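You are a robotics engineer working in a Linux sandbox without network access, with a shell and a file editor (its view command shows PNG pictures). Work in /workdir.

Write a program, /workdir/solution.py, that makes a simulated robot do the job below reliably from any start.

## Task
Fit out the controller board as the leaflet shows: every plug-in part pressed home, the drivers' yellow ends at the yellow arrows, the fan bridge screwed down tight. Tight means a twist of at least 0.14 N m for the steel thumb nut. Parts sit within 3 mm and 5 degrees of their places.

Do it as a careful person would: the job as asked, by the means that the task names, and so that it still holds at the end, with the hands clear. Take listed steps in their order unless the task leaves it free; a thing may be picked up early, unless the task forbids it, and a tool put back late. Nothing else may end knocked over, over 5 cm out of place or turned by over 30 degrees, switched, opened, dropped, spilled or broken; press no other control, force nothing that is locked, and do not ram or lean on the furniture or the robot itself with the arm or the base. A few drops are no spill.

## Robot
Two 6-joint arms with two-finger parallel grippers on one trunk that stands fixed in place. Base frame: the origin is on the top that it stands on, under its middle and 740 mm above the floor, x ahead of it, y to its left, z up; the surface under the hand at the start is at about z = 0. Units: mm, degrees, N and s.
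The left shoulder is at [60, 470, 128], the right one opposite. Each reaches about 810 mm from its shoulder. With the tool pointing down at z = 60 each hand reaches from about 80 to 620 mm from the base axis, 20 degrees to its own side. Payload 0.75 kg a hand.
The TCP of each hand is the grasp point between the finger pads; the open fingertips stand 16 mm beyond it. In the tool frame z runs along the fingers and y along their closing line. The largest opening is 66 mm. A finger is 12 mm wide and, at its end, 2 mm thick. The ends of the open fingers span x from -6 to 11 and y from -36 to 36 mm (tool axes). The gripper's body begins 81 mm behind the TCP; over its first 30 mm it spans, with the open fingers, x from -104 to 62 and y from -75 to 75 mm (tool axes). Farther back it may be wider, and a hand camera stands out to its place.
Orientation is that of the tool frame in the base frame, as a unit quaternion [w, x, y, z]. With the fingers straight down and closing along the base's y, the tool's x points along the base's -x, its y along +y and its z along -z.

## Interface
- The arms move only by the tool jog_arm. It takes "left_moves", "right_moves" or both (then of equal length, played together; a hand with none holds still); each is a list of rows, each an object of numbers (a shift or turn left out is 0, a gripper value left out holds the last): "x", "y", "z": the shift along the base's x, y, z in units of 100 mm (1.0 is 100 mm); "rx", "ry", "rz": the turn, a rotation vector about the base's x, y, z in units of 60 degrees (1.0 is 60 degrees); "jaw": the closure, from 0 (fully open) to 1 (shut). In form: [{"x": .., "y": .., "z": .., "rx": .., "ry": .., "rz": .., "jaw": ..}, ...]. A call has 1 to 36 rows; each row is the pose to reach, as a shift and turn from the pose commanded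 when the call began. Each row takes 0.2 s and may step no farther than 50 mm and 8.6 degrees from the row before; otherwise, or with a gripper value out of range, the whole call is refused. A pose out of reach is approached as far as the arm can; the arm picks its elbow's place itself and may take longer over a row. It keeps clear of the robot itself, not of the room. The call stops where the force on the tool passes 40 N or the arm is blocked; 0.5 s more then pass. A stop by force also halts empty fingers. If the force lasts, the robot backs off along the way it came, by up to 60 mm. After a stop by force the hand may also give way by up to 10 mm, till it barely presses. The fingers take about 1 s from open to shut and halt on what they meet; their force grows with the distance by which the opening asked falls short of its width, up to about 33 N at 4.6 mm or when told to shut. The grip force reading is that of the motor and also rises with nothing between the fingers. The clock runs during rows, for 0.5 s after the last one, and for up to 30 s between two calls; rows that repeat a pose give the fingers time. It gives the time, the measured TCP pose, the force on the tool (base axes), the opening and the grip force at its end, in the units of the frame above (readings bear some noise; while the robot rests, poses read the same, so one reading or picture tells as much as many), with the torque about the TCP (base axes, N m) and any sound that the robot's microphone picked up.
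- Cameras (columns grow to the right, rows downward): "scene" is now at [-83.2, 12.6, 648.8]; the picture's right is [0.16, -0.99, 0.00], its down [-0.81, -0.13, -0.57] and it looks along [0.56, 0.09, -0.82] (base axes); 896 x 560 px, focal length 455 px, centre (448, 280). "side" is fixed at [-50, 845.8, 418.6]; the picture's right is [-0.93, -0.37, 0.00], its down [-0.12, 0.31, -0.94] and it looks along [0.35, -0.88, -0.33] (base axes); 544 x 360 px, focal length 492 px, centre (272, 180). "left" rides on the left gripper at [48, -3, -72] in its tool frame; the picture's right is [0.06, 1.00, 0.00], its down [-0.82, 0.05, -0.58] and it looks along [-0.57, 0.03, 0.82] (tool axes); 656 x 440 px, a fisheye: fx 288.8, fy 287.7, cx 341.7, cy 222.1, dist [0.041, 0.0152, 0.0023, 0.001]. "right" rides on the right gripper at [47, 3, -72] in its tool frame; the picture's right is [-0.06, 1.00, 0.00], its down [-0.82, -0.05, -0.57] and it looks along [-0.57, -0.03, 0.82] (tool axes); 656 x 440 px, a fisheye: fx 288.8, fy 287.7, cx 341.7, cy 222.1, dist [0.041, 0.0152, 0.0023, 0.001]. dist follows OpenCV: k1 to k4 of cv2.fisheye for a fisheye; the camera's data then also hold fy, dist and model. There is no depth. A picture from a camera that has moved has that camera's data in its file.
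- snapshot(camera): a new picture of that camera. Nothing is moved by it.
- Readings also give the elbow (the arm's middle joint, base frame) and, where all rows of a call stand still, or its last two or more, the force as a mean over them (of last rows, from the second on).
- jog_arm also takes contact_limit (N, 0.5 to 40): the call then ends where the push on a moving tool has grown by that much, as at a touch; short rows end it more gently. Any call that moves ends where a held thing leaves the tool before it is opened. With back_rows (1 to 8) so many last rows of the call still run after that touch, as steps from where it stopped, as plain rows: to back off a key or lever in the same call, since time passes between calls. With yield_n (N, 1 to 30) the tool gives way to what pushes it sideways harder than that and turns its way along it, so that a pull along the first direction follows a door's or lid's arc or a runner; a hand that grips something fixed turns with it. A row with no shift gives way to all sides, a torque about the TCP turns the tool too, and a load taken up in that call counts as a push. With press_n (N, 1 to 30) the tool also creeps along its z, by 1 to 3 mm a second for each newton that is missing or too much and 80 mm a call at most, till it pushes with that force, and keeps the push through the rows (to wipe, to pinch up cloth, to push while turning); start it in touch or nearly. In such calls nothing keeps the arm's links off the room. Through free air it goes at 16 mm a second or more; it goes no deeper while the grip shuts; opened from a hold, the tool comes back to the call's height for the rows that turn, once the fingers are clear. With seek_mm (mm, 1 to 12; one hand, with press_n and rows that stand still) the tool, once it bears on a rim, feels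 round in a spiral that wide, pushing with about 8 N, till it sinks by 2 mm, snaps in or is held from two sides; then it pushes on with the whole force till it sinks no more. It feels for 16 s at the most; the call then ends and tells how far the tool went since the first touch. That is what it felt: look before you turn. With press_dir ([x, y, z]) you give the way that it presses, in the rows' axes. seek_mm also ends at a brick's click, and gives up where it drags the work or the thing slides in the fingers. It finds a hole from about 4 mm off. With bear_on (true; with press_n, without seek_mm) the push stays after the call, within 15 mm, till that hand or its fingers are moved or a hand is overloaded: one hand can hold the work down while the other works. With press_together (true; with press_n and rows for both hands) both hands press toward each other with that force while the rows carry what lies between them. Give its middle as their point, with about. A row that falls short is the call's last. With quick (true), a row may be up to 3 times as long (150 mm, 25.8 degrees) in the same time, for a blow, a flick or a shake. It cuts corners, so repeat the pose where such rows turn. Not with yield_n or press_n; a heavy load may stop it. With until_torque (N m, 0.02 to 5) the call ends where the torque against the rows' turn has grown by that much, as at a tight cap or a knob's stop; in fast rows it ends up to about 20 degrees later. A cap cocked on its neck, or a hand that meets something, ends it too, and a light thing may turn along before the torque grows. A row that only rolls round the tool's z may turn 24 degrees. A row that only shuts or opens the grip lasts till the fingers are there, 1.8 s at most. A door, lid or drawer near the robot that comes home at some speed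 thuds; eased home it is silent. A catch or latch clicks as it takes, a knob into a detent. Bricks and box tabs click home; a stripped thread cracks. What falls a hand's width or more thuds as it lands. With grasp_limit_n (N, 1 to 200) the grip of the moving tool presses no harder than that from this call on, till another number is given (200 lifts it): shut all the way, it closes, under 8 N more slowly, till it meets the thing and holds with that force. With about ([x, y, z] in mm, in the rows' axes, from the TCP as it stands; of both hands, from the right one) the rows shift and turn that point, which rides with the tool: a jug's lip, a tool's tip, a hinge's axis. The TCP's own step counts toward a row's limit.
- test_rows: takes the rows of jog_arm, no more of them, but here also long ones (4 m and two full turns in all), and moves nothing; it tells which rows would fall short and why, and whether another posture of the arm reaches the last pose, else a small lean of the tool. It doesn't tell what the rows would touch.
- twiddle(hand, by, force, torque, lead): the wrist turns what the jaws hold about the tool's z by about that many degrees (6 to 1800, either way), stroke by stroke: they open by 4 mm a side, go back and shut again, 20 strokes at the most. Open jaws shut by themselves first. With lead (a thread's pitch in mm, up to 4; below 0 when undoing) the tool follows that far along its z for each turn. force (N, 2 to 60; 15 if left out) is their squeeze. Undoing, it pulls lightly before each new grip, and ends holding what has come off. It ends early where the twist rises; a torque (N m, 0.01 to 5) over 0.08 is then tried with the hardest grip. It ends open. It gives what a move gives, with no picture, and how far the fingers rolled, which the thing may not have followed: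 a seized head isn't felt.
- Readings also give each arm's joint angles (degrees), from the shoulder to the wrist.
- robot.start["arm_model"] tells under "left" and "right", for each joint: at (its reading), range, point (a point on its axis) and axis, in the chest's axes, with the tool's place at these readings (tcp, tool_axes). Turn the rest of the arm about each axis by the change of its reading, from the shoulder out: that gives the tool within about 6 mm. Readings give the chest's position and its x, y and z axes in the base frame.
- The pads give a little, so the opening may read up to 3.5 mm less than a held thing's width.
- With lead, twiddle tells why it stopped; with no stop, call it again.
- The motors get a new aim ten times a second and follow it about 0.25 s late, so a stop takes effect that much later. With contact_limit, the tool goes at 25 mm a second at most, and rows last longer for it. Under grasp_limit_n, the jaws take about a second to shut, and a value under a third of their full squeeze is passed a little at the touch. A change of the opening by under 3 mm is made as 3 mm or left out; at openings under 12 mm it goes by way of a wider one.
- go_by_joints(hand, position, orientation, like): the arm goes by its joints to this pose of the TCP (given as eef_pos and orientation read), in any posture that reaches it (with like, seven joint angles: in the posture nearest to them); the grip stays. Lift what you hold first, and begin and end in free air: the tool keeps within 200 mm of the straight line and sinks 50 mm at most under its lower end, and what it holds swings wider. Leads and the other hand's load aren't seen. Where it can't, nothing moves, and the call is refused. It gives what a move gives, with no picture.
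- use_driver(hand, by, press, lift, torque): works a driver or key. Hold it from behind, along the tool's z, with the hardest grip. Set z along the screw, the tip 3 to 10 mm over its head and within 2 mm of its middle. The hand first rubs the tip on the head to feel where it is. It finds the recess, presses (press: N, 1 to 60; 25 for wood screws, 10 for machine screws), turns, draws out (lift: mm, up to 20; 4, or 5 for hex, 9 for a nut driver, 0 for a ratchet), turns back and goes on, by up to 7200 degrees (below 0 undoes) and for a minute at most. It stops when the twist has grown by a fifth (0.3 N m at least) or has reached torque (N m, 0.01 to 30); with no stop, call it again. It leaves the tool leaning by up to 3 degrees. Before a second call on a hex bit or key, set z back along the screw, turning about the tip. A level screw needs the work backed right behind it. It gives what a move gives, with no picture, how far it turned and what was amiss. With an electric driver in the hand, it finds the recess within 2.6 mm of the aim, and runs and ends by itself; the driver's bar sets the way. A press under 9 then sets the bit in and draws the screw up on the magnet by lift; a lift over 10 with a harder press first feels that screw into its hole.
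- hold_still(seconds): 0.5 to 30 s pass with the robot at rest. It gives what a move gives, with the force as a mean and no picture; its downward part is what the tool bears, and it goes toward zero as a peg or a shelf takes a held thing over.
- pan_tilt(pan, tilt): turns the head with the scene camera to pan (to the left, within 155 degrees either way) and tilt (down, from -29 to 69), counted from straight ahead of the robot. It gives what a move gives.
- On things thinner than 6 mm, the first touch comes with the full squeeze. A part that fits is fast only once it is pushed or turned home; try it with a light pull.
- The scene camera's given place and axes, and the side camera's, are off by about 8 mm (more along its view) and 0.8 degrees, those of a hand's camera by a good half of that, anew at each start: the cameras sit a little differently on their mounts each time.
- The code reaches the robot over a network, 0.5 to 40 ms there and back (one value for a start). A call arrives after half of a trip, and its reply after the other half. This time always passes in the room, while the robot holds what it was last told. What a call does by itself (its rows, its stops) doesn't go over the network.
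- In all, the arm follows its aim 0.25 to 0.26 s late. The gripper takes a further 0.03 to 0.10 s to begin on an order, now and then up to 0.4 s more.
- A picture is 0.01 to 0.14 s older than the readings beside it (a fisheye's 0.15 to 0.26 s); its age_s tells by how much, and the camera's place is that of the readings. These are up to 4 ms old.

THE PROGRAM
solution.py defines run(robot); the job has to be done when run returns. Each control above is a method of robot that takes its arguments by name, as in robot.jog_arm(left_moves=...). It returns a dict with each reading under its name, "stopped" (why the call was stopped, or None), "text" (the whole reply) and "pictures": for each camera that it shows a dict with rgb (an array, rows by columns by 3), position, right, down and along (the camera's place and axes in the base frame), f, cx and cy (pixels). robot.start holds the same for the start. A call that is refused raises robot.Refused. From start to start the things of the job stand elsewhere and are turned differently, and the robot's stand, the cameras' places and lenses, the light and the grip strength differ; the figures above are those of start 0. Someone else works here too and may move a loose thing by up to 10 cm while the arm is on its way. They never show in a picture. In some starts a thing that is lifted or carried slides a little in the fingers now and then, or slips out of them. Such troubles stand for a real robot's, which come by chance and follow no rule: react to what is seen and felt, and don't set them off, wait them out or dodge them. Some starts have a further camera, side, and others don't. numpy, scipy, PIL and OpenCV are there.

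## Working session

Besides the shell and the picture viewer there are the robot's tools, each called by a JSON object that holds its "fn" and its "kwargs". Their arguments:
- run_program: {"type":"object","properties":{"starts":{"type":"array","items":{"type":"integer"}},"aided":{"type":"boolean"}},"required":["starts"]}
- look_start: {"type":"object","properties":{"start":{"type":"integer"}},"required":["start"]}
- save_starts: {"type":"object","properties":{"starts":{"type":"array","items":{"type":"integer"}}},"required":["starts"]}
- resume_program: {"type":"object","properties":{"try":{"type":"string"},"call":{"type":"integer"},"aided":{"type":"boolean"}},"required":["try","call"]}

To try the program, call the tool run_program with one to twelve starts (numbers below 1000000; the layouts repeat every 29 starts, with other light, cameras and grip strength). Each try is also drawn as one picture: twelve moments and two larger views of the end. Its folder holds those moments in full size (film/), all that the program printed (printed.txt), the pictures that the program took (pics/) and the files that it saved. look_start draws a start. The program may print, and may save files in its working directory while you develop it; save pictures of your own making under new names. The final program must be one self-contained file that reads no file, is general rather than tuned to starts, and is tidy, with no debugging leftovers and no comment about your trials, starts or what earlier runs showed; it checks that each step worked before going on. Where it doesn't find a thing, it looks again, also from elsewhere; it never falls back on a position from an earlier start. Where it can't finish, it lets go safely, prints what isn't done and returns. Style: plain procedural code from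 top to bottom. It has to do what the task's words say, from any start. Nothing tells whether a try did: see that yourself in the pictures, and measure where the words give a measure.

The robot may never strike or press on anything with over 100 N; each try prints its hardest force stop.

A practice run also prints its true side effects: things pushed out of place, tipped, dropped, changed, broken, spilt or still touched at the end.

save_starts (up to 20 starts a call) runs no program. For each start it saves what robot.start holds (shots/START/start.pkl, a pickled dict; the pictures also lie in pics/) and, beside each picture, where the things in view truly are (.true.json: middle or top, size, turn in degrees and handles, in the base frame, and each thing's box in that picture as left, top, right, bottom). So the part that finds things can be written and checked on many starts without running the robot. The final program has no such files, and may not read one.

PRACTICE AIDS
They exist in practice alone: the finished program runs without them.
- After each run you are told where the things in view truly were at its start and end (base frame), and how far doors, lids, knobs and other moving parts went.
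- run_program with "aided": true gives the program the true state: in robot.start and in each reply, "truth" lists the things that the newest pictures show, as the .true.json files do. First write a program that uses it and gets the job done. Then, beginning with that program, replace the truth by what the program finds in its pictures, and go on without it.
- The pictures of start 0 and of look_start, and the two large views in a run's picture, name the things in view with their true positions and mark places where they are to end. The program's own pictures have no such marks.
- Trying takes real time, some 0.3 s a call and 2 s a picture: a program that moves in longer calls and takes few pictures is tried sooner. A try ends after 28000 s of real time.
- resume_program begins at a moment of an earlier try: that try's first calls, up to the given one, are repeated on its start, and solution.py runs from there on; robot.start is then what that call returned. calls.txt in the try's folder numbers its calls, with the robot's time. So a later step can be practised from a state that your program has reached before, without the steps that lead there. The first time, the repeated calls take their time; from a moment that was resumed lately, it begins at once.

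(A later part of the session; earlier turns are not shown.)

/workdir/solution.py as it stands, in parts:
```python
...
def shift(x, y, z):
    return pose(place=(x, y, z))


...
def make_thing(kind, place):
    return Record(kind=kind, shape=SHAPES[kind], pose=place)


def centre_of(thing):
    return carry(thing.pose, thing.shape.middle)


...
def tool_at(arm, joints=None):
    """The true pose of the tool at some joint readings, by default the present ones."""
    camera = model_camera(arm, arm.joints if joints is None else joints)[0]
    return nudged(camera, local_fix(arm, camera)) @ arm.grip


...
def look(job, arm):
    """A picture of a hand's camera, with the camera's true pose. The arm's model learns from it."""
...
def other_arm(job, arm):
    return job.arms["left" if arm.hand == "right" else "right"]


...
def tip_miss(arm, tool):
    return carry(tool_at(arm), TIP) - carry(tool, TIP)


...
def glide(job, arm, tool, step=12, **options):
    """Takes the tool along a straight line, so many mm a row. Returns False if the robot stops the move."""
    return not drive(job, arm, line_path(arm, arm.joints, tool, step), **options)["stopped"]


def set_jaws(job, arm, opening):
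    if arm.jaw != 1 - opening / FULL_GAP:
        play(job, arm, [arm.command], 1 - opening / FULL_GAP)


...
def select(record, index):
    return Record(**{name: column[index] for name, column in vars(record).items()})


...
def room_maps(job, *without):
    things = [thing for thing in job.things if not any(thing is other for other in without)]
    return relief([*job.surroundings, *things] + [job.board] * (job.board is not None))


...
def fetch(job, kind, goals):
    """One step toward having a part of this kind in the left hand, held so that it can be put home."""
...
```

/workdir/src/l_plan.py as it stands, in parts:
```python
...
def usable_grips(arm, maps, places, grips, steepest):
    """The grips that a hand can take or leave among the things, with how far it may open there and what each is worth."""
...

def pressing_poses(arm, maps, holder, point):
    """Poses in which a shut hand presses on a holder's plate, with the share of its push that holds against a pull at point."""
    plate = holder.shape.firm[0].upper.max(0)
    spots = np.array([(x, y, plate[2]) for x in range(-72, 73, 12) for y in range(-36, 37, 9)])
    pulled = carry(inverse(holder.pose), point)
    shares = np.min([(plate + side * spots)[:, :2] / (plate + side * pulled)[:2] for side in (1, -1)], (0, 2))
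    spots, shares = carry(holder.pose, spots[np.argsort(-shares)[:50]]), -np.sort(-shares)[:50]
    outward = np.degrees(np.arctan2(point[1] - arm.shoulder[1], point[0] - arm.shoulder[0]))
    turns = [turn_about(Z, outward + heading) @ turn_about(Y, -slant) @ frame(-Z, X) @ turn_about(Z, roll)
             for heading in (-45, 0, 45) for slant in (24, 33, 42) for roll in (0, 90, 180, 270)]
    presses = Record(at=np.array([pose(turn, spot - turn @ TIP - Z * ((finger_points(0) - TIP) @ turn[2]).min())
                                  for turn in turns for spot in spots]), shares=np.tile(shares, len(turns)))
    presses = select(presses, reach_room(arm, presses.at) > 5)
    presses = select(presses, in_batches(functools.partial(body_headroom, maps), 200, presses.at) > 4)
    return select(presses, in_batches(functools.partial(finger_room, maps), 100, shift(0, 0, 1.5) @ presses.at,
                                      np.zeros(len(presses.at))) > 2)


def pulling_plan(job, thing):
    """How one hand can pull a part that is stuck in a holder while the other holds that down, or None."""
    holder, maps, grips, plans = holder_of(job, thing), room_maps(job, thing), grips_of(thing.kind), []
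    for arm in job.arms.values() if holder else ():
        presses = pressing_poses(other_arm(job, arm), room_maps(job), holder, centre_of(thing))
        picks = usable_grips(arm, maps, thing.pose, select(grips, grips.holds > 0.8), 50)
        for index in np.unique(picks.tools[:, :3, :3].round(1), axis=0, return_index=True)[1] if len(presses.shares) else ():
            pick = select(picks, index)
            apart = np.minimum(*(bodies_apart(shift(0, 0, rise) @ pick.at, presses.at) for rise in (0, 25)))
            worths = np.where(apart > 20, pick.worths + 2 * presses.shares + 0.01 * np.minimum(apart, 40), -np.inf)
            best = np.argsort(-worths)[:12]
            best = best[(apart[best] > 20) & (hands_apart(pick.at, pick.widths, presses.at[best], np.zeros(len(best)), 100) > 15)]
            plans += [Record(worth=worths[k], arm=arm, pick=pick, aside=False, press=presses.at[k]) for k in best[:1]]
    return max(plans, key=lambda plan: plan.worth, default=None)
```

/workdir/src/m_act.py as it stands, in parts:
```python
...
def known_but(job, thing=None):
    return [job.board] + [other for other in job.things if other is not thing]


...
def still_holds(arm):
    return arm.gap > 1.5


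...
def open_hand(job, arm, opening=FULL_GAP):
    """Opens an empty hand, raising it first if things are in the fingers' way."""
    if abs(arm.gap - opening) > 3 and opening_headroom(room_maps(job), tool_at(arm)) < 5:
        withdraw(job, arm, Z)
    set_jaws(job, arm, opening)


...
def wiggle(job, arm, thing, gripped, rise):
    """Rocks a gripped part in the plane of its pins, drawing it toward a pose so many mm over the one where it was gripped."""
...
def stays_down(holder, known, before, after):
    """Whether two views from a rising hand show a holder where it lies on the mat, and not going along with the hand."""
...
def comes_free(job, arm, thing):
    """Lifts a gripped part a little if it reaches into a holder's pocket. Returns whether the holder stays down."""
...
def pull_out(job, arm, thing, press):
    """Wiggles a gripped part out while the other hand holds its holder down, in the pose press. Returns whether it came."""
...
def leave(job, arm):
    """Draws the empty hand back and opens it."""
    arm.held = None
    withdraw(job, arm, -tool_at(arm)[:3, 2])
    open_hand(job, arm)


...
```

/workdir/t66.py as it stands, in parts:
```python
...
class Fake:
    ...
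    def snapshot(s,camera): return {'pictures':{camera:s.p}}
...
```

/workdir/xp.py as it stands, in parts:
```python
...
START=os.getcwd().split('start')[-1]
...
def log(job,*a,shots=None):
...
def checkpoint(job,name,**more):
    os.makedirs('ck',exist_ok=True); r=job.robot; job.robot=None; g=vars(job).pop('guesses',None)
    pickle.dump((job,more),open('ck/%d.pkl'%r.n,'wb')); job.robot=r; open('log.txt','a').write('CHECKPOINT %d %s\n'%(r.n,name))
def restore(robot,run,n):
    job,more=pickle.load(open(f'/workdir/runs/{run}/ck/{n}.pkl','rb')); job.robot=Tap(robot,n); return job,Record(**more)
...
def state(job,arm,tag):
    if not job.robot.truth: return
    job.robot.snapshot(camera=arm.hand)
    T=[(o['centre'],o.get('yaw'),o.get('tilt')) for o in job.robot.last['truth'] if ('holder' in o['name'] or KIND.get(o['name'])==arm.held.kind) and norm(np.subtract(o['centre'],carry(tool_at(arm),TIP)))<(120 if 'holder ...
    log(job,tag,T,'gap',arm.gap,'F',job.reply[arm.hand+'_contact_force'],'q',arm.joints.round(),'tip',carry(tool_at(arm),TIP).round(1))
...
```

```bash
cd /workdir && sed -n 150,330p src/m_act.py; cat exp_pull.py.txt; cat runs/051*/log.txt | tail -40
```

```text
def sight_bridge(job, arm):
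    """Measures how the bridge lies between the fingers. Returns whether it is there."""
    view = look(job, arm)
    bridge = make_thing("bridge", view.tool @ arm.held.in_hand)
    prior = in_tool_axes(view.tool, np.array([2, 0.3, 1.5, 0.02, 0.25, 0.02]) ** -2)
    met = refine(bridge, [view], known_but(job), (10, 7, 5, 3, 2, 1.5, 1.2), prior)
    log(job, "held bridge met %.2f gap %.1f" % (met, arm.gap), "moved", deg(step_between(arm.held.in_hand, inverse(view.tool) @ bridge.pose)), shots=([view], bridge, known_but(job)))  # dev
    arm.held.in_hand = inverse(view.tool) @ bridge.pose
    return met > 0.2 and still_holds(arm)


# ---------------------------------------------------------------- taking up, laying down and passing on

def hover(job, arm, maps, tool, way):
    """Travels to a pose that lies off tool along way, as near as is clear of things."""
    for back in (STANDOFF * 0.6, STANDOFF, STANDOFF * 1.5, STANDOFF * 2):
        start = shift(*(back * way)) @ tool
        if arm_room(arm, start) > 0 and hand_headroom(maps, start, arm.gap, carried_points(arm)) > 6 \
                and travel(job, arm, maps, joints_to(arm, start, UPRIGHT_WRIST)):
            return True
    log(job, "no way to hover", arm.hand)  # dev
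    return False


def withdraw(job, arm, way):
    """Moves the tool straight along way till it is clear of things, if empty with room to open. Returns whether it got away."""
    tool, maps = tool_at(arm), room_maps(job)
    ends = [shift(*(back * way)) @ tool for back in (30, 45, 60, 80)]
    ends = [end for end in ends if joint_room(arm, joints_to(arm, end, arm.joints)) > -12]
    clear = [end for end in ends
             if (hand_headroom(maps, end, arm.gap, carried_points(arm)) if arm.held else opening_headroom(maps, end)) > 11]
    return bool(ends) and glide(job, arm, (clear + ends[-1:])[0], 8, touching=True) and distance(tool, tool_at(arm)) > 10


def open_hand(job, arm, opening=FULL_GAP):
    """Opens an empty hand, raising it first if things are in the fingers' way."""
    if abs(arm.gap - opening) > 3 and opening_headroom(room_maps(job), tool_at(arm)) < 5:
        withdraw(job, arm, Z)
    set_jaws(job, arm, opening)


def reach_for(job, arm, thing, grip, known, spread):
    """Closes in on a thing from a little way off, following it in the hand's pictures, and grips it. Returns whether it holds."""
    prior, anchor = np.diag(np.repeat(spread, 3) ** -2.0), thing.pose
    for back in (11, 0):
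        view = look(job, arm)
        thing.met = refine(thing, [view], known, prior=prior, anchor=anchor)
        log(job, "reach", arm.hand, back, "met %.2f" % thing.met, deg(step_between(anchor, thing.pose)), "fix", deg(arm.fix.step), shots=([view], thing, known))  # dev
        if thing.met < 0.16:
            return False
        tool = thing.pose @ grip.tools @ shift(0, 0, -back)
        if back:
            set_jaws(job, arm, grip.openings)
        if not (glide(job, arm, tool, 8 if back else 2.5, touching=not back) and settle(job, arm, tool, 0.6, 3)):
            return False
    settle(job, arm, tool, 2, 4)
    log(job, "at grip", tool[:3, :3].T @ tip_miss(arm, tool), "gap", arm.gap, "F", job.reply[arm.hand + "_contact_force"])  # dev
    if norm(tip_miss(arm, tool) @ tool[:3, :3] - Z) > 3.6:
        return False
    set_jaws(job, arm, 0)
    log(job, "shut", arm.gap, "of", grip.widths)  # dev
    if not gap_fits(arm, grip.widths):
        set_jaws(job, arm, grip.openings)
        return False
    in_hand = inverse(grip.tools)
    in_hand[[0, 2], 3] = (inverse(tool_at(arm)) @ thing.pose)[[0, 2], 3]
    arm.held = Record(kind=thing.kind, shape=thing.shape, width=grip.widths, in_hand=in_hand)
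    return True


def wiggle(job, arm, thing, gripped, rise):
    """Rocks a gripped part in the plane of its pins, drawing it toward a pose so many mm over the one where it was gripped."""
    path, axis = [arm.joints], X if "fuse" in thing.kind else Y
    for angle in (12, -12, 12, -12, 0):
        place = shift(0, 0, rise) @ thing.pose @ pose(turn_about(axis, angle))
        path += line_path(arm, path[-1], place @ inverse(thing.pose) @ gripped, 4)
    return not drive(job, arm, path[1:], touching=True)["stopped"] and still_holds(arm)


def stays_down(holder, known, before, after):
    """Whether two views from a rising hand show a holder where it lies on the mat, and not going along with the hand."""
    edges = visible_edges(before, holder, known)
    points = carry(holder.pose, edges.points)[:, None] + np.linspace(-1.5, 1.5, 7)[:, None] * edges.across[:, None]
    looks = sample(before.sharp, pixels_of(before, points))
    along, down = (np.std(sample(after.sharp, pixels_of(view, points)) - looks, 1).mean(1) for view in (before, after))
    lying = best_fit([make_thing(holder.kind, holder.pose)], [after], known, ON_THE_MAT)
    open("log.txt", "a").write("  votes down %d along %d of %d lying %.2f\n" % (np.sum(2 * down < along), np.sum(2 * along < down), len(down), lying.met))  # dev
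    return np.sum(2 * down < along) >= np.sum(2 * along < down) * (1 if lying.met > 0.45 else 2)


def comes_free(job, arm, thing):
    """Lifts a gripped part a little if it reaches into a holder's pocket. Returns whether the holder stays down."""
    holder, gripped = holder_of(job, thing), tool_at(arm)
    if holder is None:
        return True
    before = look(job, arm)
    glide(job, arm, shift(0, 0, 11) @ gripped, 3, touching=True)
    for rise in (16, 20, None):
        after = look(job, arm)
        held = make_thing(thing.kind, after.tool @ arm.held.in_hand)
        log(job, "lifted", tip_miss(arm, gripped), shots=([before, after], holder, known_but(job, holder)))  # dev
        state(job, arm, "  truth")  # dev
        if (tip_miss(arm, gripped)[2] > 6 or not rise) and stays_down(holder, [*known_but(job, holder), held], before, after):
            return True
        if not (rise and wiggle(job, arm, thing, gripped, rise)):
            return not still_holds(arm)


def pull_out(job, arm, thing, press):
    """Wiggles a gripped part out while the other hand holds its holder down, in the pose press. Returns whether it came."""
    helper, maps, gripped, free = other_arm(job, arm), room_maps(job), tool_at(arm), False
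    open_hand(job, helper, 0)
    if hover(job, helper, maps, press, -press[:3, 2]):
        look(job, helper)
        if glide(job, helper, shift(0, 0, 4) @ press, 8) and settle(job, helper, shift(0, 0, 4) @ press, 1.5, 2):
            glide(job, helper, press, 1.5, touching=True)
            push(job, helper, press, 26 * Z)
            pressing = tool_at(helper)
            state(job, arm, "pressing %s %s" % (tip_miss(helper, press), job.reply[helper.hand + "_contact_force"]))  # dev
            for rise in (8, 14, 20, 26, 26, 26, 26, 26):
                if free or not wiggle(job, arm, thing, gripped, rise):
                    break
                free = tip_miss(arm, gripped)[2] > 12 and tip_miss(helper, pressing)[2] < 3
                state(job, arm, "wiggled %d %s %s %s" % (rise, tip_miss(arm, gripped), tip_miss(helper, pressing), job.reply[helper.hand + "_contact_force"]))  # dev
            ease_off(job, helper)
        withdraw(job, helper, -press[:3, 2])
    go_home(job, helper, maps)
    open_hand(job, helper)
    return free


def take_up(job, arm, thing, grip, press=None):
    """Lifts a thing with this grip, the other hand holding its holder down if press is given. Returns whether the hand has it."""
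    tool = thing.pose @ grip.tools
    open_hand(job, arm)
    if not hover(job, arm, room_maps(job), tool, -tool[:3, 2]):
        return False
    if reach_for(job, arm, thing, grip, known_but(job, thing), (0.6, 0.015)):
        forget(job, thing)
        gripped = tool_at(arm)
        if not (comes_free(job, arm, thing) if press is None else pull_out(job, arm, thing, press)):
            job.jams.append(centre_of(thing))
            report(job, f"The {thing.kind} is stuck in its holder.")
        elif withdraw(job, arm, Z) and still_holds(arm):
            return True
        log(job, "lift failed", arm.gap)  # dev
        if still_holds(arm):
            glide(job, arm, gripped, 4, touching=True)
            set_jaws(job, arm, grip.openings)
        job.things.append(thing)
    leave(job, arm)
    return False


def leave(job, arm):
    """Draws the empty hand back and opens it."""
    arm.held = None
    withdraw(job, arm, -tool_at(arm)[:3, 2])
    open_hand(job, arm)


def let_go(job, arm, spare=8):
    """Opens the hand. What it held is noted where it is left."""
    thing = make_thing(arm.held.kind, tool_at(arm) @ arm.held.in_hand)
    set_jaws(job, arm, opening_for(max(arm.held.width, arm.gap), spare))
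    job.things.append(thing)
    leave(job, arm)
    return thing


def lay_down(job, arm):
    """Lays what a hand holds on a free spot of the mat."""
    maps = room_maps(job)
    for place in resting_places(job, arm, maps):
        tool = place @ inverse(arm.held.in_hand)
        if still_holds(arm) and hover(job, arm, maps, tool, Z):
            look(job, arm)
            glide(job, arm, shift(0, 0, 6) @ tool, 8)
            glide(job, arm, tool, 2, touching=True)
            log(job, "lay down", place[:3, 3], "up", place[2, :3], "slant %.0f" % slants(tool), tip_miss(arm, tool))  # dev
import sys; sys.path.insert(0,'/workdir')
from xp import *
def run(robot):
    n={'26':85,'63':86}[START]; job,m=restore(robot,'032_start'+START,n); arm=job.arms[m.hand]; holder=m.holder; thing=m.thing
    for a in job.arms.values(): a.bumps=[]
    job.jams=[]; job.lost_at=None; job.phantoms=[]
    job.robot.snapshot(camera='left')
    set_jaws(job,arm,23); leave(job,arm)
    goals=next(g for k,g in job.tasks if k==thing.kind)
    for k in range(3):
        fetch(job,thing.kind,goals); checkpoint(job,'fetched')
        for a in job.arms.values():
            if a.held: state(job,a,'FREE'); return
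131/101/2 inspect relay trust 0.25 met 0.66 ok #1
131/101/4 plan left  worth 2.29 hold 1.00 margin 3.0 slant 15 width 15.2 up [0.02 0.   1.  ] 
140/106/5 reach left 11 met 0.65 [ 0.1 -0.  -0.1  0.  -0.1 -0.3] fix [ 0.1  0.1 -0.2 -0.  -0.1 -0. ] #2
148/112/5 reach left 0 met 0.73 [ 0.2  0.   0.8 -0.2  0.3 -0.6] fix [-0.1  0.1 -0.2 -0.  -0.1 -0. ] #3
154/116/5 at grip [-1.39 -1.24  0.68] gap 24.3 F [-4.0, 5.9, -1.1] 
155/117/5 shut 14.4 of 15.2 
157/120/5 lifted [0.56 1.92 8.67] #4
157/121/5   truth [([442.0, -1.0, 28.0], -3.0, 0), ([367.0, 2.0, 11.0], -93.0, 1)] gap 14.4 F [6.4, -7.7, -1.4] q [  55.  -26.   32.  -13.   77. -126.] tip [436.4  -2.2  28.5] 
  votes down 11 along 33 of 121 lying 0.41
161/123/6 lifted [-1.51  2.27  0.55] #5
161/124/6   truth [([441.0, -1.0, 24.0], -3.0, 1), ([366.0, 3.0, 8.0], -93.0, 0)] gap 14.4 F [-0.1, -1.4, -3.2] q [  55.  -25.   31.  -12.   78. -126.] tip [434.3  -1.9  20.3] 
166/126/6 lifted [-1.81  2.48  8.01] #6
166/127/6   truth [([441.0, -1.0, 32.0], -3.0, 1), ([366.0, 3.0, 15.0], -93.0, 1)] gap 14.4 F [2.1, -3.9, -3.9] q [  56.  -26.   30.  -13.   79. -126.] tip [434.   -1.6  27.8] 
  votes down 9 along 39 of 126 lying 0.26
166/127/6 lift failed 14.4 
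174/131/6 take failed 
CHECKPOINT 131 fetched
185/142/7 inspect relay trust 0.22 met 0.60 ok #7
185/142/10 plan left  worth 2.74 hold 1.00 margin 3.0 slant 44 width 23.0 up [ 0.03 -0.    1.  ] 
194/147/10 reach left 11 met 0.66 [ 0.2 -0.1 -0.2 -1.  -0.8  0.1] fix [-0.2  0.1 -0.4 -0.1  0.1  0. ] #8
201/153/10 reach left 0 met 0.65 [ 0.3 -0.  -0.4 -0.9 -0.8  0.5] fix [-0.   0.2 -0.8 -0.1  0.1  0. ] #9
204/155/10 at grip [-0.02 -0.21 -0.33] gap 31.8 F [2.3, -1.7, 0.1] 
205/156/10 shut 21.9 of 23.0 
217/165/11 pressing [-4.33 -3.53 -0.91] [2.4, 13.4, 27.8] [([441.0, -5.0, 24.0], -4.0, 0), ([366.0, -2.0, 8.0], -93.0, 0)] gap 21.9 F [1.9, -4.5, -0.8] q [ 40. -39.  65.  50.  46.  96.] tip [434.7  -7.5  31.4] 
222/167/11 wiggled 8 [-2.59 -0.01  6.31] [ 1.3  -5.7   0.16] [-1.3, 6.1, 30.4] [([442.0, -5.0, 27.0], -2.0, 5), ([367.0, -6.0, 8.0], -91.0, 0)] gap 21.9 F [-1.6, 0.7, -0.2] q [ 40. -39.  65.  49.  47.  97.] tip [435.   -5.3  37.7] 
226/169/11 wiggled 14 [-1.81  0.28 10.02] [ 1.69 -6.52  0.13] [-0.6, 3.8, 30.3] [([442.0, -6.0, 29.0], -2.0, 5), ([368.0, -6.0, 8.0], -92.0, 0)] gap 21.9 F [1.1, -0.2, 1.1] q [ 40. -40.  65.  49.  47.  98.] tip [435.8  -5.   41.4] 
231/171/11 wiggled 20 [-2.36 -0.94 15.36] [ 1.99 -7.17  0.28] [-0.9, 5.2, 28.4] [([442.0, -7.0, 29.0], -1.0, 3), ([368.0, -7.0, 8.0], -92.0, 0)] gap 21.9 F [0.4, -0.2, 0.2] q [ 40. -40.  64.  48.  48.  99.] tip [435.3  -6.2  46.8] 
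CHECKPOINT 177 fetched
241/178/11 FREE [([441.0, -5.0, 47.0], -1.0, 2), ([368.0, -6.0, 18.0], -91.0, 7)] gap 21.9 F [-1.7, 1.1, -3.4] q [ 40. -42.  63.  45.  50. 103.] tip [434.4  -4.2  65. ] 
```

```bash
cd /workdir && sed -n 50,182p src/o_run.py; cat build.py; ls runs | tail -20; grep -n "def state" -A14 xp.py
```

```text
            put_away(job, right)
        return
    if job.lost_at is not None:
        point, job.lost_at = job.lost_at, None
        search_near(job, kind, point)
    if not loose(job, kind):
        look_again(job)
        return
    thing = inspect(job, loose(job, kind)[0])
    if thing is None:
        return
    stuck = any(norm(centre_of(thing) - spot) < 12 for spot in job.jams)
    plan = (stuck and pulling_plan(job, thing)) or best_plan(job, thing, goals)
    if plan is None:
        log(job, "no plan")  # dev
        checkpoint(job, "no plan", thing=thing)  # dev
        job.troubles.append(centre_of(thing))
        return
    log(job, "plan", plan.arm.hand, "aside" * plan.aside, "worth %.2f hold %.2f margin %.1f slant %.0f width %.1f" % (plan.worth, plan.pick.holds, plan.pick.margins, slants(plan.pick.at), plan.pick.widths), "up", thing.pose[2, :3])  # dev
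    if not take_up(job, plan.arm, thing, plan.pick, getattr(plan, "press", None)):
        report(job, f"Could not take up the {kind}.")
        log(job, "take failed")  # dev
        job.troubles.append(centre_of(thing))
        plan.arm.failures.append(plan.pick.at)
    elif plan.aside:
        put_away(job, plan.arm)


def is_home(job, thing, goals, checks):
    """Turns a nut tight, or looks whether a part is home, pressing it first after a failed check. Returns it if all is well."""
    if thing.kind == "nut":
        return thing if tighten(job, goals[0]) else None
    felt = press_home(job, thing, nearest_goal(thing, goals)) if checks and thing.kind != "bridge" else 0
    found = inspect(job, thing, nearest_goal(thing, goals) if abs(felt) < 2 else None)
    if found is None:
        return None
    aside, up, turn = misfit(found, goals)
    log(job, "SEAT", thing.kind, "felt %.1f aside %.1f up %.1f turn %.1f" % (felt, aside, up, turn), check(job, found, True))  # dev
    return found if aside < 2 and up < 0.5 + 0.12 * checks and turn < 2.5 + 0.5 * checks else None


def do_task(job, kind, goals):
    """Works on one step of the leaflet till it is done. Returns whether it is."""
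    left, checks, troubles, jams = job.arms["left"], 0, len(job.troubles), len(job.jams)
    checkpoint(job, "task " + kind); log(job, "=== task", len(job.fitted), kind)  # dev
    for arm in job.arms.values():
        arm.bumps = []
    for _ in range(24):
        placed = [thing for thing in loose(job, kind) if np.all(np.less(misfit(thing, goals), (3, 8, 10)))]
        if left.held:
            checks = 0
            if not put_in_place(job, goals):
                report(job, f"Could not bring the {kind} to its place.")
                log(job, "put failed")  # dev
                put_away(job, left)
        elif placed and checks < 5:
            thing = is_home(job, placed[0], goals, checks)
            checks += 1
            if thing:
                job.fitted.append(thing)
                report(job, f"The {kind} is {'tight' if kind == 'nut' else 'home'}.")
                return True
        elif len(job.jams) > jams + 2:
            break
        elif len(job.troubles) > troubles + 1 and not job.arms["right"].held:
            troubles = len(job.troubles)
            look_again(job)
        else:
            fetch(job, kind, goals)
    return False


def is_done(job, kind, goals):
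    return any(thing.kind == kind and misfit(thing, goals)[0] < 5 for thing in job.fitted)


def review(job, hidden=()):
    """Looks over the fitted parts, but for some hidden kinds. Any that no longer seems to sit right counts as loose again."""
    views = [view for y in (45, -45) for view in close_views(job, carry(job.board.pose, (0, y, 25)), (-110, 0, 110), 175, 25)]
    for thing in [thing for thing in job.fitted if thing.kind not in hidden]:
        goals = next(goals for kind, goals in job.tasks if kind == thing.kind and misfit(thing, goals)[0] < 5)
        near, known, seen = best_views(views, centre_of(thing), 4), known_but(job, thing), make_thing(thing.kind, thing.pose)
        if len(near) > 1:
            seen.met, seen.trust = refine(seen, near, known), 1
            seen = squared_up(seen, nearest_goal(thing, goals), near, known)
            log(job, "review", thing.kind, "met %.2f" % seen.met, np.round(misfit(seen, goals), 1), check(job, seen), shots=(near, seen, known))  # dev
            if seen.met < 0.27 * FAINTNESS.get(thing.kind, 1) or np.any(np.greater(misfit(seen, goals), (2, 0.9, 4))):
                job.fitted = [other for other in job.fitted if other is not thing]
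                report(job, f"The {thing.kind} may no longer sit right.")


def work_through(job, tasks):
    """Does those of the steps that are not done, in their order. Returns whether all are."""
    return all(is_done(job, kind, goals) or do_task(job, kind, goals) for kind, goals in tasks)


def begin(robot):
    arms = {hand: make_arm(robot.start, hand) for hand in ("left", "right")}
    return Record(robot=robot, arms=arms, reply=robot.start, grid=None, board=None, surroundings=[], things=[], fitted=[],
                  tasks=[], troubles=[], free_spots=[], phantoms=[], surveys=0, jams=[], lost_at=None)


def stand_down(job):
    """Lays down what the hands still hold and takes them clear of the work."""
    for arm in job.arms.values():
        if arm.held:
            put_away(job, arm)
    for arm in job.arms.values():
        if not go_home(job, arm, room_maps(job)):
            withdraw(job, arm, Z)
            go_home(job, arm, room_maps(job))


def run(robot):
    job = begin(robot)
    try:
        views = first_survey(job)
        job.tasks = task_list(job.board.pose)
        take_stock(job, views)
        pickle.dump(dict(views=[slim(v) for v in views], truth=job.robot.truth), open("survey.pkl", "wb"))  # dev
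        del views
        plugging = [task for task in job.tasks if task[0] not in ("bridge", "nut")]
        if work_through(job, plugging):
            review(job)
            if work_through(job, job.tasks):
                review(job, ("driver", "bridge", "nut"))
                work_through(job, job.tasks)
    except Exception as trouble:
        print(f"Had to stop: {trouble!r}")
        open("log.txt", "a").write("EXC " + __import__("traceback").format_exc())  # dev
    stand_down(job)
    undone = [kind for kind, goals in job.tasks if not is_done(job, kind, goals)] if job.tasks else ["all"]
    print("Not done: " + ", ".join(undone) if undone else "The board is fitted out.")
import glob,re,sys,ast
text=''.join(open(f).read() for f in sorted(glob.glob('/workdir/src/*.py')))
lines=[l for l in text.split('\n') if not l.rstrip().endswith('# dev')]
text='\n'.join(lines).rstrip()+'\n'
ast.parse(text)
open(sys.argv[1] if len(sys.argv)>1 else '/workdir/solution.py','w').write(text)
print(len(lines),'lines; longest',max(map(len,lines)))
for i,l in enumerate(lines):
    if re.search(r'\b(log|check|probe|checkpoint|sounds|deg|txt|open|pickle)\(',l): print('LEFTOVER',i+1,l)
040_start133
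040_start134
040_start135
040_start136
040_start137
040_start138
040_start139
040_start140
040_start141
041_start26
042_start63
043_start63
044_start26
045_start63
046_start26
047_start26
048_start63
049_start63
050_start26
051_start63
74:def state(job,arm,tag):
75-    if not job.robot.truth: return
76-    job.robot.snapshot(camera=arm.hand)
77-    T=[(o['centre'],o.get('yaw'),o.get('tilt')) for o in job.robot.last['truth'] if ('holder' in o['name'] or KIND.get(o['name'])==arm.held.kind) and norm(np.subtract(o['centre'],carry(tool_at(arm),TIP)))<(120 if 'holder' in o['name'] else 35)]
78-    log(job,tag,T,'gap',arm.gap,'F',job.reply[arm.hand+'_contact_force'],'q',arm.joints.round(),'tip',carry(tool_at(arm),TIP).round(1))
79-dev.state=state
```

```bash
cd /workdir && sed -n 1,40p xp.py; grep -n "holder lying" runs/03[3-8]*/log.txt | awk -F: '{print $1, $3}' | head -70; grep -n "CHECKPOINT\|holder lying\|plan " runs/038_start41/log.txt | head -20
```

```text
"experiment helpers"
import dev
from dev import *
START=os.getcwd().split('start')[-1]
class Tap:
    "counts calls; keeps truth and sounds"
    def __init__(s,robot,n=0): s.r=robot; s.start=robot.start; s.Refused=robot.Refused; s.truth={}; s.n=n; s.sounds=[]; s.note(robot.start)
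    def note(s,r):
        for name in {o['name'] for o in r.get('truth') or []}: 
            new=[o for o in r['truth'] if o['name']==name]
            s.truth[name]=new+[o for o in s.truth.get(name,[]) if all(norm(np.subtract(o['centre'],q['centre']))>12 for q in new)] if name in('stepper driver','steel thumb nut') else new
    def __getattr__(s,k):
        def f(**a):
            s.n+=1
            try: r=getattr(s.r,k)(**a)
            except s.Refused as e: open('log.txt','a').write('REFUSED %s %s\n'%(k,str(e)[:200])); raise
            s.note(r); s.last=r
            s.sounds+=[l for l in txt(r) if 'click' in l or 'thud' in l or 'crack' in l or 'sound' in l or 'hear' in l]
            return r
        return f
def txt(r): return [l for l in r['text'].split('\n') if not (':' in l and l.split(':')[0] in r and 'sound' not in l) and 'allow a turn' not in l]
def sounds(job): s=job.robot.sounds; job.robot.sounds=[]; return s or ''
def deg(s): return np.round(s*[1,1,1,57.3,57.3,57.3],1)
COUNT=[0]
def log(job,*a,shots=None):
    tag=''
    if shots:
        views,t,known=shots; COUNT[0]+=1; tag='#%d'%COUNT[0]; os.makedirs('shots',exist_ok=True); ims=[]
        for v in views:
            c=centre_of(t); half=int(np.clip(1.25*t.shape.radius*290/norm(c-v.pose[:3,3]),25,300)); ims.append(cv2.resize(overlay(v,[t],known,c,half,max(1,200//half),1.15),(240,240),interpolation=cv2.INTER_AREA))
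            cv2.putText(ims[-1],tag+' '+str(a[0]),(2,14),0,0.45,(0,255,255))
        cv2.imwrite('shots/%03d.jpg'%COUNT[0],np.hstack(ims))
        pickle.dump(([slim(v) for v in views],(t.kind,t.pose),[(k.kind,k.pose) for k in known if k.kind!='finger']),open('shots/%03d.pkl'%COUNT[0],'wb'))
    open('log.txt','a').write('%.0f/%d/%.0f '%(job.reply['t'],job.robot.n,time.process_time())+' '.join(map(str,a))+' '+tag+'\n')
def check(job,t,fresh=False):
    if not job.robot.truth: return centre_of(t).round().tolist()
    if fresh: job.robot.snapshot(camera='left')
    off=np.r_[job.grid%50-25,0]; c=centre_of(t)-off
    T=[o for n,l in job.robot.truth.items() if KIND.get(n)==t.kind for o in l]
    if not T: return 'no truth'
runs/038_start30/log.txt 1530/1129/136 holder lying 0.75 hanging 0.15 rise 10.3 #88
runs/038_start31/log.txt 108/84/34 holder lying 0.68 hanging 0.25 rise 6.0 #4
runs/038_start31/log.txt 224/161/41 holder lying 0.68 hanging 0.28 rise 4.2 #10
runs/038_start31/log.txt 319/235/47 holder lying 0.67 hanging 0.26 rise 5.4 #16
runs/038_start31/log.txt 1149/830/105 holder lying 0.32 hanging 0.22 rise 7.5 #63
runs/038_start32/log.txt 108/87/31 holder lying 0.73 hanging 0.25 rise 6.8 #4
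runs/038_start32/log.txt 251/188/39 holder lying 0.74 hanging 0.26 rise 5.9 #11
runs/038_start32/log.txt 1305/944/107 holder lying 0.38 hanging 0.24 rise 8.2 #68
runs/038_start33/log.txt 1481/1111/157 holder lying 0.55 hanging 0.22 rise 10.6 #83
runs/038_start35/log.txt 1418/1024/162 holder lying 0.70 hanging 0.14 rise 11.5 #77
runs/038_start36/log.txt 1406/1030/158 holder lying 0.69 hanging 0.09 rise 9.1 #78
runs/038_start37/log.txt 106/83/35 holder lying 0.68 hanging 0.21 rise 6.7 #4
runs/038_start37/log.txt 203/158/41 holder lying 0.74 hanging 0.29 rise 6.1 #10
runs/038_start37/log.txt 1367/1021/122 holder lying 0.70 hanging 0.13 rise 8.7 #76
runs/038_start38/log.txt 107/84/32 holder lying 0.66 hanging 0.13 rise 8.3 #4
runs/038_start38/log.txt 1270/932/111 holder lying 0.68 hanging 0.14 rise 10.8 #70
runs/038_start39/log.txt 105/85/32 holder lying 0.71 hanging 0.30 rise 5.0 #4
runs/038_start39/log.txt 1271/938/119 holder lying 0.59 hanging 0.27 rise 5.4 #74
runs/038_start40/log.txt 112/85/70 holder lying 0.76 hanging 0.28 rise 5.1 #4
runs/038_start40/log.txt 268/191/78 holder lying 0.64 hanging 0.21 rise 9.7 #11
runs/038_start40/log.txt 1240/911/144 holder lying 0.72 hanging 0.13 rise 9.4 #70
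runs/038_start40/log.txt 1476/1093/163 holder lying 0.59 hanging 0.28 rise 4.2 #84
runs/038_start41/log.txt 113/87/32 holder lying 0.20 hanging 0.34 rise 7.1 #4
runs/038_start41/log.txt 1427/1011/141 holder lying 0.68 hanging 0.13 rise 11.0 #78
runs/038_start42/log.txt 109/87/32 holder lying 0.75 hanging 0.27 rise 6.9 #4
runs/038_start42/log.txt 1353/951/118 holder lying 0.75 hanging 0.15 rise 6.5 #73
2:CHECKPOINT 62 task driver
5:89/71/32 plan left  worth 2.50 hold 1.00 margin 3.0 slant 0 width 12.7 up [0. 0. 1.] 
10:113/87/32 holder lying 0.20 hanging 0.34 rise 7.1 #4
30:CHECKPOINT 145 task driver
33:219/154/41 plan left aside worth 1.23 hold 0.95 margin 3.0 slant 7 width 13.9 up [-0.12 -0.99 -0.  ] 
40:263/187/49 plan right  worth 1.86 hold 0.64 margin 3.0 slant 9 width 20.4 up [-0.   -0.99 -0.1 ] 
59:378/270/64 plan left aside worth 1.14 hold 0.95 margin 1.4 slant 6 width 13.9 up [ 0.   -0.99 -0.1 ] 
66:426/303/70 plan right  worth 1.85 hold 0.64 margin 3.0 slant 9 width 20.4 up [-0.  -1.  -0.1] 
100:CHECKPOINT 411 task driver
103:598/422/81 plan left aside worth 1.03 hold 0.75 margin 3.0 slant 6 width 23.1 up [-0.  -1.  -0.1] 
110:635/452/90 plan right  worth 1.86 hold 0.64 margin 3.0 slant 9 width 20.4 up [ 0.01 -0.99 -0.11] 
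135:CHECKPOINT 539 task driver
138:777/549/99 plan left aside worth 1.15 hold 0.95 margin 1.5 slant 7 width 13.9 up [-0.   -0.99 -0.12] 
145:821/582/105 plan right  worth 1.77 hold 0.64 margin 3.0 slant 9 width 20.4 up [ 0.  -1.  -0.1] 
173:CHECKPOINT 678 task blue fuse
176:967/687/114 plan right  worth 1.73 hold 0.76 margin 1.5 slant 3 width 19.0 up [ 0.95 -0.   -0.31] 
203:CHECKPOINT 773 task red fuse
206:1098/782/122 plan right  worth 1.86 hold 0.75 margin 3.0 slant 1 width 19.0 up [-1.   -0.01  0.02] 
236:CHECKPOINT 879 task relay
239:1253/890/131 plan right  worth 2.25 hold 1.00 margin 3.0 slant 1 width 23.0 up [ 1.   -0.01 -0.02] 
```

```bash
cd /workdir && python3 - <<'E'
import re
p='src/l_plan.py'; s=open(p).read()
s=s.replace("""        picks = usable_grips(arm, maps, thing.pose, select(grips, grips.holds > 0.8), 50)
""","""        picks = usable_grips(arm, maps, thing.pose, select(grips, grips.holds > 0.8), 50)
        picks.worths = picks.worths - 2 * np.abs(picks.tools[:, :3, 1] @ rocking_axis(thing.kind))
""")
s=s.replace('''def pressing_poses(arm, maps, holder, point):''','''def rocking_axis(kind):
    """The axis of a part that stands across the plane of its pins."""
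    return X if "fuse" in kind else Y


def pressing_poses(arm, maps, holder, point):''')
open(p,'w').write(s)
p='src/m_act.py'; s=open(p).read()
s=s.replace("""    path, axis = [arm.joints], X if "fuse" in thing.kind else Y
""","""    path, axis = [arm.joints], rocking_axis(thing.kind)
""")
s=s.replace('''in the pose press. Returns whether it came."""
    helper, maps, gripped, free = other_arm(job, arm), room_maps(job), tool_at(arm), False
''','''in the pose press."""
    helper, maps, gripped = other_arm(job, arm), room_maps(job), tool_at(arm)
''')
s=s.replace('''            for rise in (8, 14, 20, 26, 26, 26, 26, 26):
                if free or not wiggle(job, arm, thing, gripped, rise):
                    break
                free = tip_miss(arm, gripped)[2] > 12 and tip_miss(helper, pressing)[2] < 3
''','''            for rise in (6, 9, 12, 15, 18, 21, 24, 24, 24):
                if tip_miss(arm, gripped)[2] > 15 or tip_miss(helper, pressing)[2] > 3 or not wiggle(job, arm, thing, gripped, rise):
                    break
''')
s=s.replace('''    open_hand(job, helper)
    return free
''','''    open_hand(job, helper)
''')
s=s.replace('''        if not (comes_free(job, arm, thing) if press is None else pull_out(job, arm, thing, press)):
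''','''        if press is not None:
            pull_out(job, arm, thing, press)
        if not comes_free(job, arm, thing):
''')
open(p,'w').write(s)
E
grep -n "def usable_grips" -A28 src/l_plan.py; cp exp_pull.py.txt solution.py
```

```text
35:def usable_grips(arm, maps, places, grips, steepest):
36-    """The grips that a hand can take or leave among the things, with how far it may open there and what each is worth."""
37-    tools = places @ grips.tools
38-    grips = Record(**{**vars(grips), "at": tools, "room": reach_room(arm, tools)})
39-    grips = select(grips, (slants(tools) < steepest) & (grips.room > 2))
40-    grips = select(grips, in_batches(functools.partial(body_headroom, maps), 200, grips.at) > 4)
41-    rooms = [in_batches(functools.partial(finger_room, maps), 100, grips.at,
42-                        opening_for(grips.widths, spare) if spare else grips.widths)
43-             for spare in (0, 3.4, 6, 9)]
44-    rooms = np.minimum.accumulate(rooms)[1:]
45-    margins = np.minimum(rooms, np.array([[1.4], [2.7], [4.2]])) + np.array([[0], [0.01], [0.02]])
46-    grips.margins = margins.max(0)
47-    grips.openings = opening_for(grips.widths, np.array([3.4, 6, 9])[margins.argmax(0)])
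48-    grips.worths = grips.holds + 0.3 * np.sqrt(np.abs(grips.margins) / 3) * np.where(grips.margins > 0, 1, -2) \
49-        - 0.003 * slants(grips.at) - 0.3 * np.maximum(0, 1 - grips.room / 12)
50-    for tool in arm.failures:
51-        grips.worths -= 0.25 * (norm(grips.at[:, :3, 3] - tool[:3, 3], axis=1) < 7) \
52-            * (np.sum(grips.at[:, :3, :3] * tool[:3, :3], (1, 2)) > 2.8)
53-    return select(grips, np.argsort(-grips.worths)[:np.sum(grips.margins > -1)])
54-
55-
56-def fitting_grips(job, maps, kind, goals):
57-    """The grips with which the left hand can bring a part home, each with the pose that the part then has."""
58-    grips = turning_grips() if kind == "nut" else grips_of(kind)
59-    grips = select(grips, (slants(grips.tools) < 31) & (grips.holds > 0.55))
60-    goals = goals[::4] if kind == "nut" else goals
61-    grips = Record(**{name: np.concatenate([column] * len(goals)) for name, column in vars(grips).items()},
62-                   goals=np.repeat(goals, len(grips.tools), 0))
63-    grips = usable_grips(job.arms["left"], maps, grips.goals, grips, 32)
```

```bash
cd /workdir && python3 - <<'E'
p='src/m_act.py'; s=open(p).read()
a=s.index("    before = look(job, arm)\n    glide(job, arm, shift(0, 0, 11)")
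b=s.index("def pull_out(")
s=s[:a]+'''    before = look(job, arm)
    for rise, least in ((11, 6), (17, 0)):
        glide(job, arm, shift(0, 0, rise) @ gripped, 3, touching=True)
        after = look(job, arm)
        known = [*known_but(job, holder), make_thing(thing.kind, after.tool @ arm.held.in_hand)]
        log(job, "lifted", tip_miss(arm, gripped), shots=([before, after], holder, known_but(job, holder)))  # dev
        state(job, arm, "  truth")  # dev
        if tip_miss(arm, gripped)[2] > least and stays_down(holder, known, before, after):
            return True
    return not still_holds(arm)


'''+s[b:]
open(p,'w').write(s)
E
for s in 31 32 39 30; do echo == $s; grep "CHECKPOINT.*task\|holder lying" runs/038_start$s/log.txt | tr '\n' ';' | cut -c1-900; echo; done; grep -n "def restore" -A12 xp.py; cat dev.py | head -20
cat > exp_free.py.txt <<'E'
import sys; sys.path.insert(0,'/workdir')
from xp import *
import glob
def run(robot):
    if START in ('26','63'):
        n={'26':85,'63':86}[START]; job,m=restore(robot,'032_start'+START,n); arm=job.arms[m.hand]; holder=m.holder; thing=m.thing
    else:
        n=min(int(os.path.basename(f)[:-4]) for f in glob.glob('/workdir/runs/038_start%s/ck/*.pkl'%START)); job,m=restore(robot,'038_start'+START,n)
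    for a in job.arms.values(): a.bumps=[]
    job.jams=[]; job.lost_at=None; job.phantoms=[]
    job.robot.snapshot(camera='left')
    if START in ('26','63'):
        set_jaws(job,arm,23); leave(job,arm); kind=thing.kind
        if START=='63': job.jams=[centre_of(thing)]
    else: kind={'41':'driver','39':'driver'}.get(START,'stick')
    goals=next(g for k,g in job.tasks if k==kind)
    for k in range(2):
        fetch(job,kind,goals); checkpoint(job,'fetched')
        for a in job.arms.values():
            if a.held: state(job,a,'FREE'); return
E
cp exp_free.py.txt solution.py; grep -n "def task_list" -A16 src/*.py
```

```text
== 31
CHECKPOINT 62 task driver;108/84/34 holder lying 0.68 hanging 0.25 rise 6.0 #4;CHECKPOINT 141 task driver;224/161/41 holder lying 0.68 hanging 0.28 rise 4.2 #10;CHECKPOINT 213 task driver;319/235/47 holder lying 0.67 hanging 0.26 rise 5.4 #16;CHECKPOINT 292 task driver;CHECKPOINT 429 task blue fuse;CHECKPOINT 567 task red fuse;CHECKPOINT 695 task relay;CHECKPOINT 800 task memory stick;1149/830/105 holder lying 0.32 hanging 0.22 rise 7.5 #63;CHECKPOINT 884 task green plug;CHECKPOINT 1039 task orange plug;CHECKPOINT 1138 task black plug;CHECKPOINT 1321 task bridge;CHECKPOINT 1373 task nut;CHECKPOINT 1517 task nut;

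== 32
CHECKPOINT 62 task driver;108/87/31 holder lying 0.73 hanging 0.25 rise 6.8 #4;CHECKPOINT 166 task driver;251/188/39 holder lying 0.74 hanging 0.26 rise 5.9 #11;CHECKPOINT 241 task driver;CHECKPOINT 399 task driver;CHECKPOINT 537 task blue fuse;CHECKPOINT 674 task red fuse;CHECKPOINT 812 task relay;CHECKPOINT 917 task memory stick;1305/944/107 holder lying 0.38 hanging 0.24 rise 8.2 #68;CHECKPOINT 994 task green plug;CHECKPOINT 1097 task orange plug;CHECKPOINT 1198 task black plug;CHECKPOINT 1374 task bridge;CHECKPOINT 1422 task nut;CHECKPOINT 1558 task nut;

== 39
CHECKPOINT 62 task driver;105/85/32 holder lying 0.71 hanging 0.30 rise 5.0 #4;CHECKPOINT 136 task driver;CHECKPOINT 285 task driver;CHECKPOINT 410 task driver;CHECKPOINT 572 task blue fuse;CHECKPOINT 676 task red fuse;CHECKPOINT 809 task relay;CHECKPOINT 910 task memory stick;1271/938/119 holder lying 0.59 hanging 0.27 rise 5.4 #74;CHECKPOINT 992 task green plug;CHECKPOINT 1092 task orange plug;CHECKPOINT 1195 task black plug;CHECKPOINT 1317 task bridge;CHECKPOINT 1370 task nut;CHECKPOINT 1514 task nut;

== 30
CHECKPOINT 62 task driver;CHECKPOINT 193 task driver;CHECKPOINT 350 task driver;CHECKPOINT 654 task driver;CHECKPOINT 760 task blue fuse;CHECKPOINT 900 task red fuse;CHECKPOINT 1004 task relay;CHECKPOINT 1102 task memory stick;1530/1129/136 holder lying 0.75 hanging 0.15 rise 10.3 #88;CHECKPOINT 1187 task green plug;CHECKPOINT 1324 task orange plug;CHECKPOINT 1428 task black plug;CHECKPOINT 1547 task bridge;CHECKPOINT 1606 task nut;CHECKPOINT 1746 task nut;

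46:def restore(robot,run,n):
47-    job,more=pickle.load(open(f'/workdir/runs/{run}/ck/{n}.pkl','rb')); job.robot=Tap(robot,n); return job,Record(**more)
48-def show(name,ims,cols=3,scale=1.0): mont(ims,cols,'/workdir/v/'+name+'.png',scale)
49-def slim(v):
50-    p=dict(v.picture); p['rgb']=cv2.imencode('.jpg',p['rgb'],[cv2.IMWRITE_JPEG_QUALITY,97,cv2.IMWRITE_JPEG_SAMPLING_FACTOR,cv2.IMWRITE_JPEG_SAMPLING_FACTOR_444])[1]
51-    return Record(**{**{k:x for k,x in vars(v).items() if k not in('image','smooth','sharp','valid','fingers','opening')},'picture':p})
52-def fat(v):
53-    p=dict(v.picture)
54-    if p['rgb'].ndim<3: p['rgb']=cv2.imdecode(p['rgb'],1)
55-    w=make_view(p,v.pose); vars(w).update(vars(v)); w.fingers=fingers_at(v.tool,v.gap); return w
56-def load_job(st):
57-    D=pickle.load(open(f'/workdir/data/survey_{st}.pkl','rb')); off=np.r_[(D['grid'])%50-25,0]
58-    V=[fat(v) for v in D['left']+D['right']]
import os,sys,glob,pickle,time
os.environ['OPENBLAS_NUM_THREADS']='1'
for _f in sorted(glob.glob('/workdir/src/*.py')): exec(compile(open(_f).read(),_f,'exec'))
from mont import mont
np.set_printoptions(precision=2,suppress=True,linewidth=200)
def bgr(a): return np.ascontiguousarray(np.clip(a,0,255).astype(np.uint8)[...,::-1])
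def ortho(v,x0,x1,y0,y1,z,s,T=np.eye(4),img=None):
    A,B=np.meshgrid(x0+(np.arange(int((x1-x0)*s))+.5)/s,y1-(np.arange(int((y1-y0)*s))+.5)/s)
    uv=pixels_of(v,carry(T,np.stack([A,B,np.full_like(A,z)],-1))).astype(np.float32)
    return cv2.remap(v.sharp if img is None else img,uv,None,cv2.INTER_CUBIC)
def old_views(name):
    L=pickle.load(open(f'/workdir/data/{name}.pkl','rb')); V=[]
    for kind,h,r,cmd in L:
        if kind=='snap':
            p=r['pictures'][h]; R=r['readings']
            T=pose(Rotation.from_matrix(np.array([p['right'],p['down'],p['along']]).T).as_matrix(),p['position'])
            v=Record(image=p['rgb'].astype(np.float32),lens=Record(focal=np.array([p['f'],p.get('fy',p['f'])]),centre=np.array([p['cx'],p['cy']]),dist=p.get('dist')),pose=T.copy(),read=T,hand=h,aim=p.get('aim'),truth=r.get('truth'),cmd=cmd[h] if h in cmd else None)
            if h in('left','right'):
                w,x,y,z=R[h+'_orientation']; v.tool=pose(Rotation.from_quat([x,y,z,w]).as_matrix(),R[h+'_eef_pos']); v.q=np.array(R[h+'_joint angles'])[[0,1,3,4,5,6]]; v.gap=R[h+'_finger_gap']
            V.append(v)
src/o_run.py:5:def task_list(board):
src/o_run.py-6-    """The leaflet's steps in order: each part's kind and the poses that it may end in."""
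src/o_run.py-7-    tasks = [("driver", [board @ shift(x, y, SOCKET_TOP)]) for x, y in DRIVER_SOCKETS]
src/o_run.py-8-    for kind in ("blue fuse", "red fuse", "relay", "memory stick", "green plug", "orange plug", "black plug"):
src/o_run.py-9-        goal = board @ shift(*SOCKETS[kind], SOCKET_TOP)
src/o_run.py-10-        tasks.append((kind, [goal] if kind == "memory stick" else [goal, goal @ HALF_TURN]))
src/o_run.py-11-    bridge = board @ shift(POSTS[0][0], 0, POST_TOP)
src/o_run.py-12-    tasks.append(("bridge", [bridge, bridge @ HALF_TURN]))
src/o_run.py-13-    return tasks + [("nut", [board @ pose(turn_about(Z, turn), (x, y, SEAT_HEIGHT)) for turn in range(0, 360, 30)])
src/o_run.py-14-                    for x, y in POSTS]
src/o_run.py-15-
src/o_run.py-16-
src/o_run.py-17-def loose(job, kind):
src/o_run.py-18-    """The parts of a kind that are not fitted yet: first those that stand upright and have given no trouble."""
src/o_run.py-19-    things = [thing for thing in job.things if thing.kind == kind and not any(thing is other for other in job.fitted)]
src/o_run.py-20-    return sorted(things, key=lambda thing: 3 * sum(norm(centre_of(thing) - spot) < 12 for spot in job.troubles)
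src/o_run.py-21-                  - thing.pose[2, 2] - getattr(thing, "trust", 1))
```

```bash
cd /workdir && sed -i "s/get(START,'stick')/get(START,'memory stick')/" exp_free.py.txt && cp exp_free.py.txt solution.py
```

```text
(no output)
```

{"fn": "resume_program", "kwargs": {"try": "032_start63", "call": 86, "aided": true}}

```text
start 63: the program ran to its end; ended at 214 s after 65 calls; force stops 0; side effects: ctl relay is still touched; picture: runs/052_start63/film.png
truly, at the start (base frame, mm): fan bridge middle [460.0, 165.0, 23.0], turned -99.0 degrees; stepper driver middle [227.0, 372.0, 18.0], turned -85.0 degrees; stepper driver middle [170.0, 298.0, 14.0], turned -52.0 degrees; stepper driver middle [478.0, 347.0, 12.0], turned 15.0 degrees; stepper driver middle [309.0, 315.0, 14.0], turned 58.0 degrees; red fuse middle [182.0, -30.0, 3.0], turned 163.0 degrees; blue fuse middle [386.0, 263.0, 3.0], turned 136.0 degrees; grey relay middle [441.0, -4.0, 24.0], turned -4.0 degrees; memory stick middle [343.0, -25.0, 28.0], turned -94.0 degrees; green terminal plug middle [197.0, 98.0, 6.0], turned -35.0 degrees; orange terminal plug middle [392.0, 0.0, 12.0], turned 79.0 degrees; black terminal plug middle [447.0, 41.0, 11.0], turned 58.0 degrees; steel thumb nut middle [130.0, 197.0, 7.0], turned -54.0 degrees; steel thumb nut middle [403.0, 339.0, 7.0], turned 177.0 degrees; red scrap tray middle [295.0, 472.0, 12.0], turned -90.0 degrees; motor pinion middle [280.0, 595.0, 60.0], turned to 0.0 degrees (shut 0.0, open 360.0)
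truly, at the end (base frame, mm): fan bridge middle [460.0, 165.0, 23.0], turned -99.0 degrees; stepper driver middle [227.0, 372.0, 18.0], turned -85.0 degrees; stepper driver middle [170.0, 298.0, 14.0], turned -52.0 degrees; stepper driver middle [478.0, 347.0, 12.0], turned 15.0 degrees; stepper driver middle [309.0, 315.0, 14.0], turned 58.0 degrees; red fuse middle [182.0, -30.0, 3.0], turned 163.0 degrees; blue fuse middle [386.0, 263.0, 3.0], turned 136.0 degrees; grey relay middle [440.0, -1.0, 82.0], turned -4.0 degrees; memory stick middle [338.0, -12.0, 28.0], turned -96.0 degrees; green terminal plug middle [197.0, 98.0, 6.0], turned -35.0 degrees; orange terminal plug middle [389.0, 11.0, 12.0], turned 76.0 degrees; black terminal plug middle [445.0, 49.0, 11.0], turned 55.0 degrees; steel thumb nut middle [130.0, 197.0, 7.0], turned -54.0 degrees; steel thumb nut middle [403.0, 339.0, 7.0], turned 177.0 degrees; plug holder middle [363.0, 11.0, 8.0], turned -96.0 degrees; bridge rest middle [460.0, 165.0, 6.0], turned -99.0 degrees
truly, parts that move: motor pinion turns from 0 (shut) to 360 (open) degrees: 0 at the start, 0 to 0 on the way, 0 at the end
```

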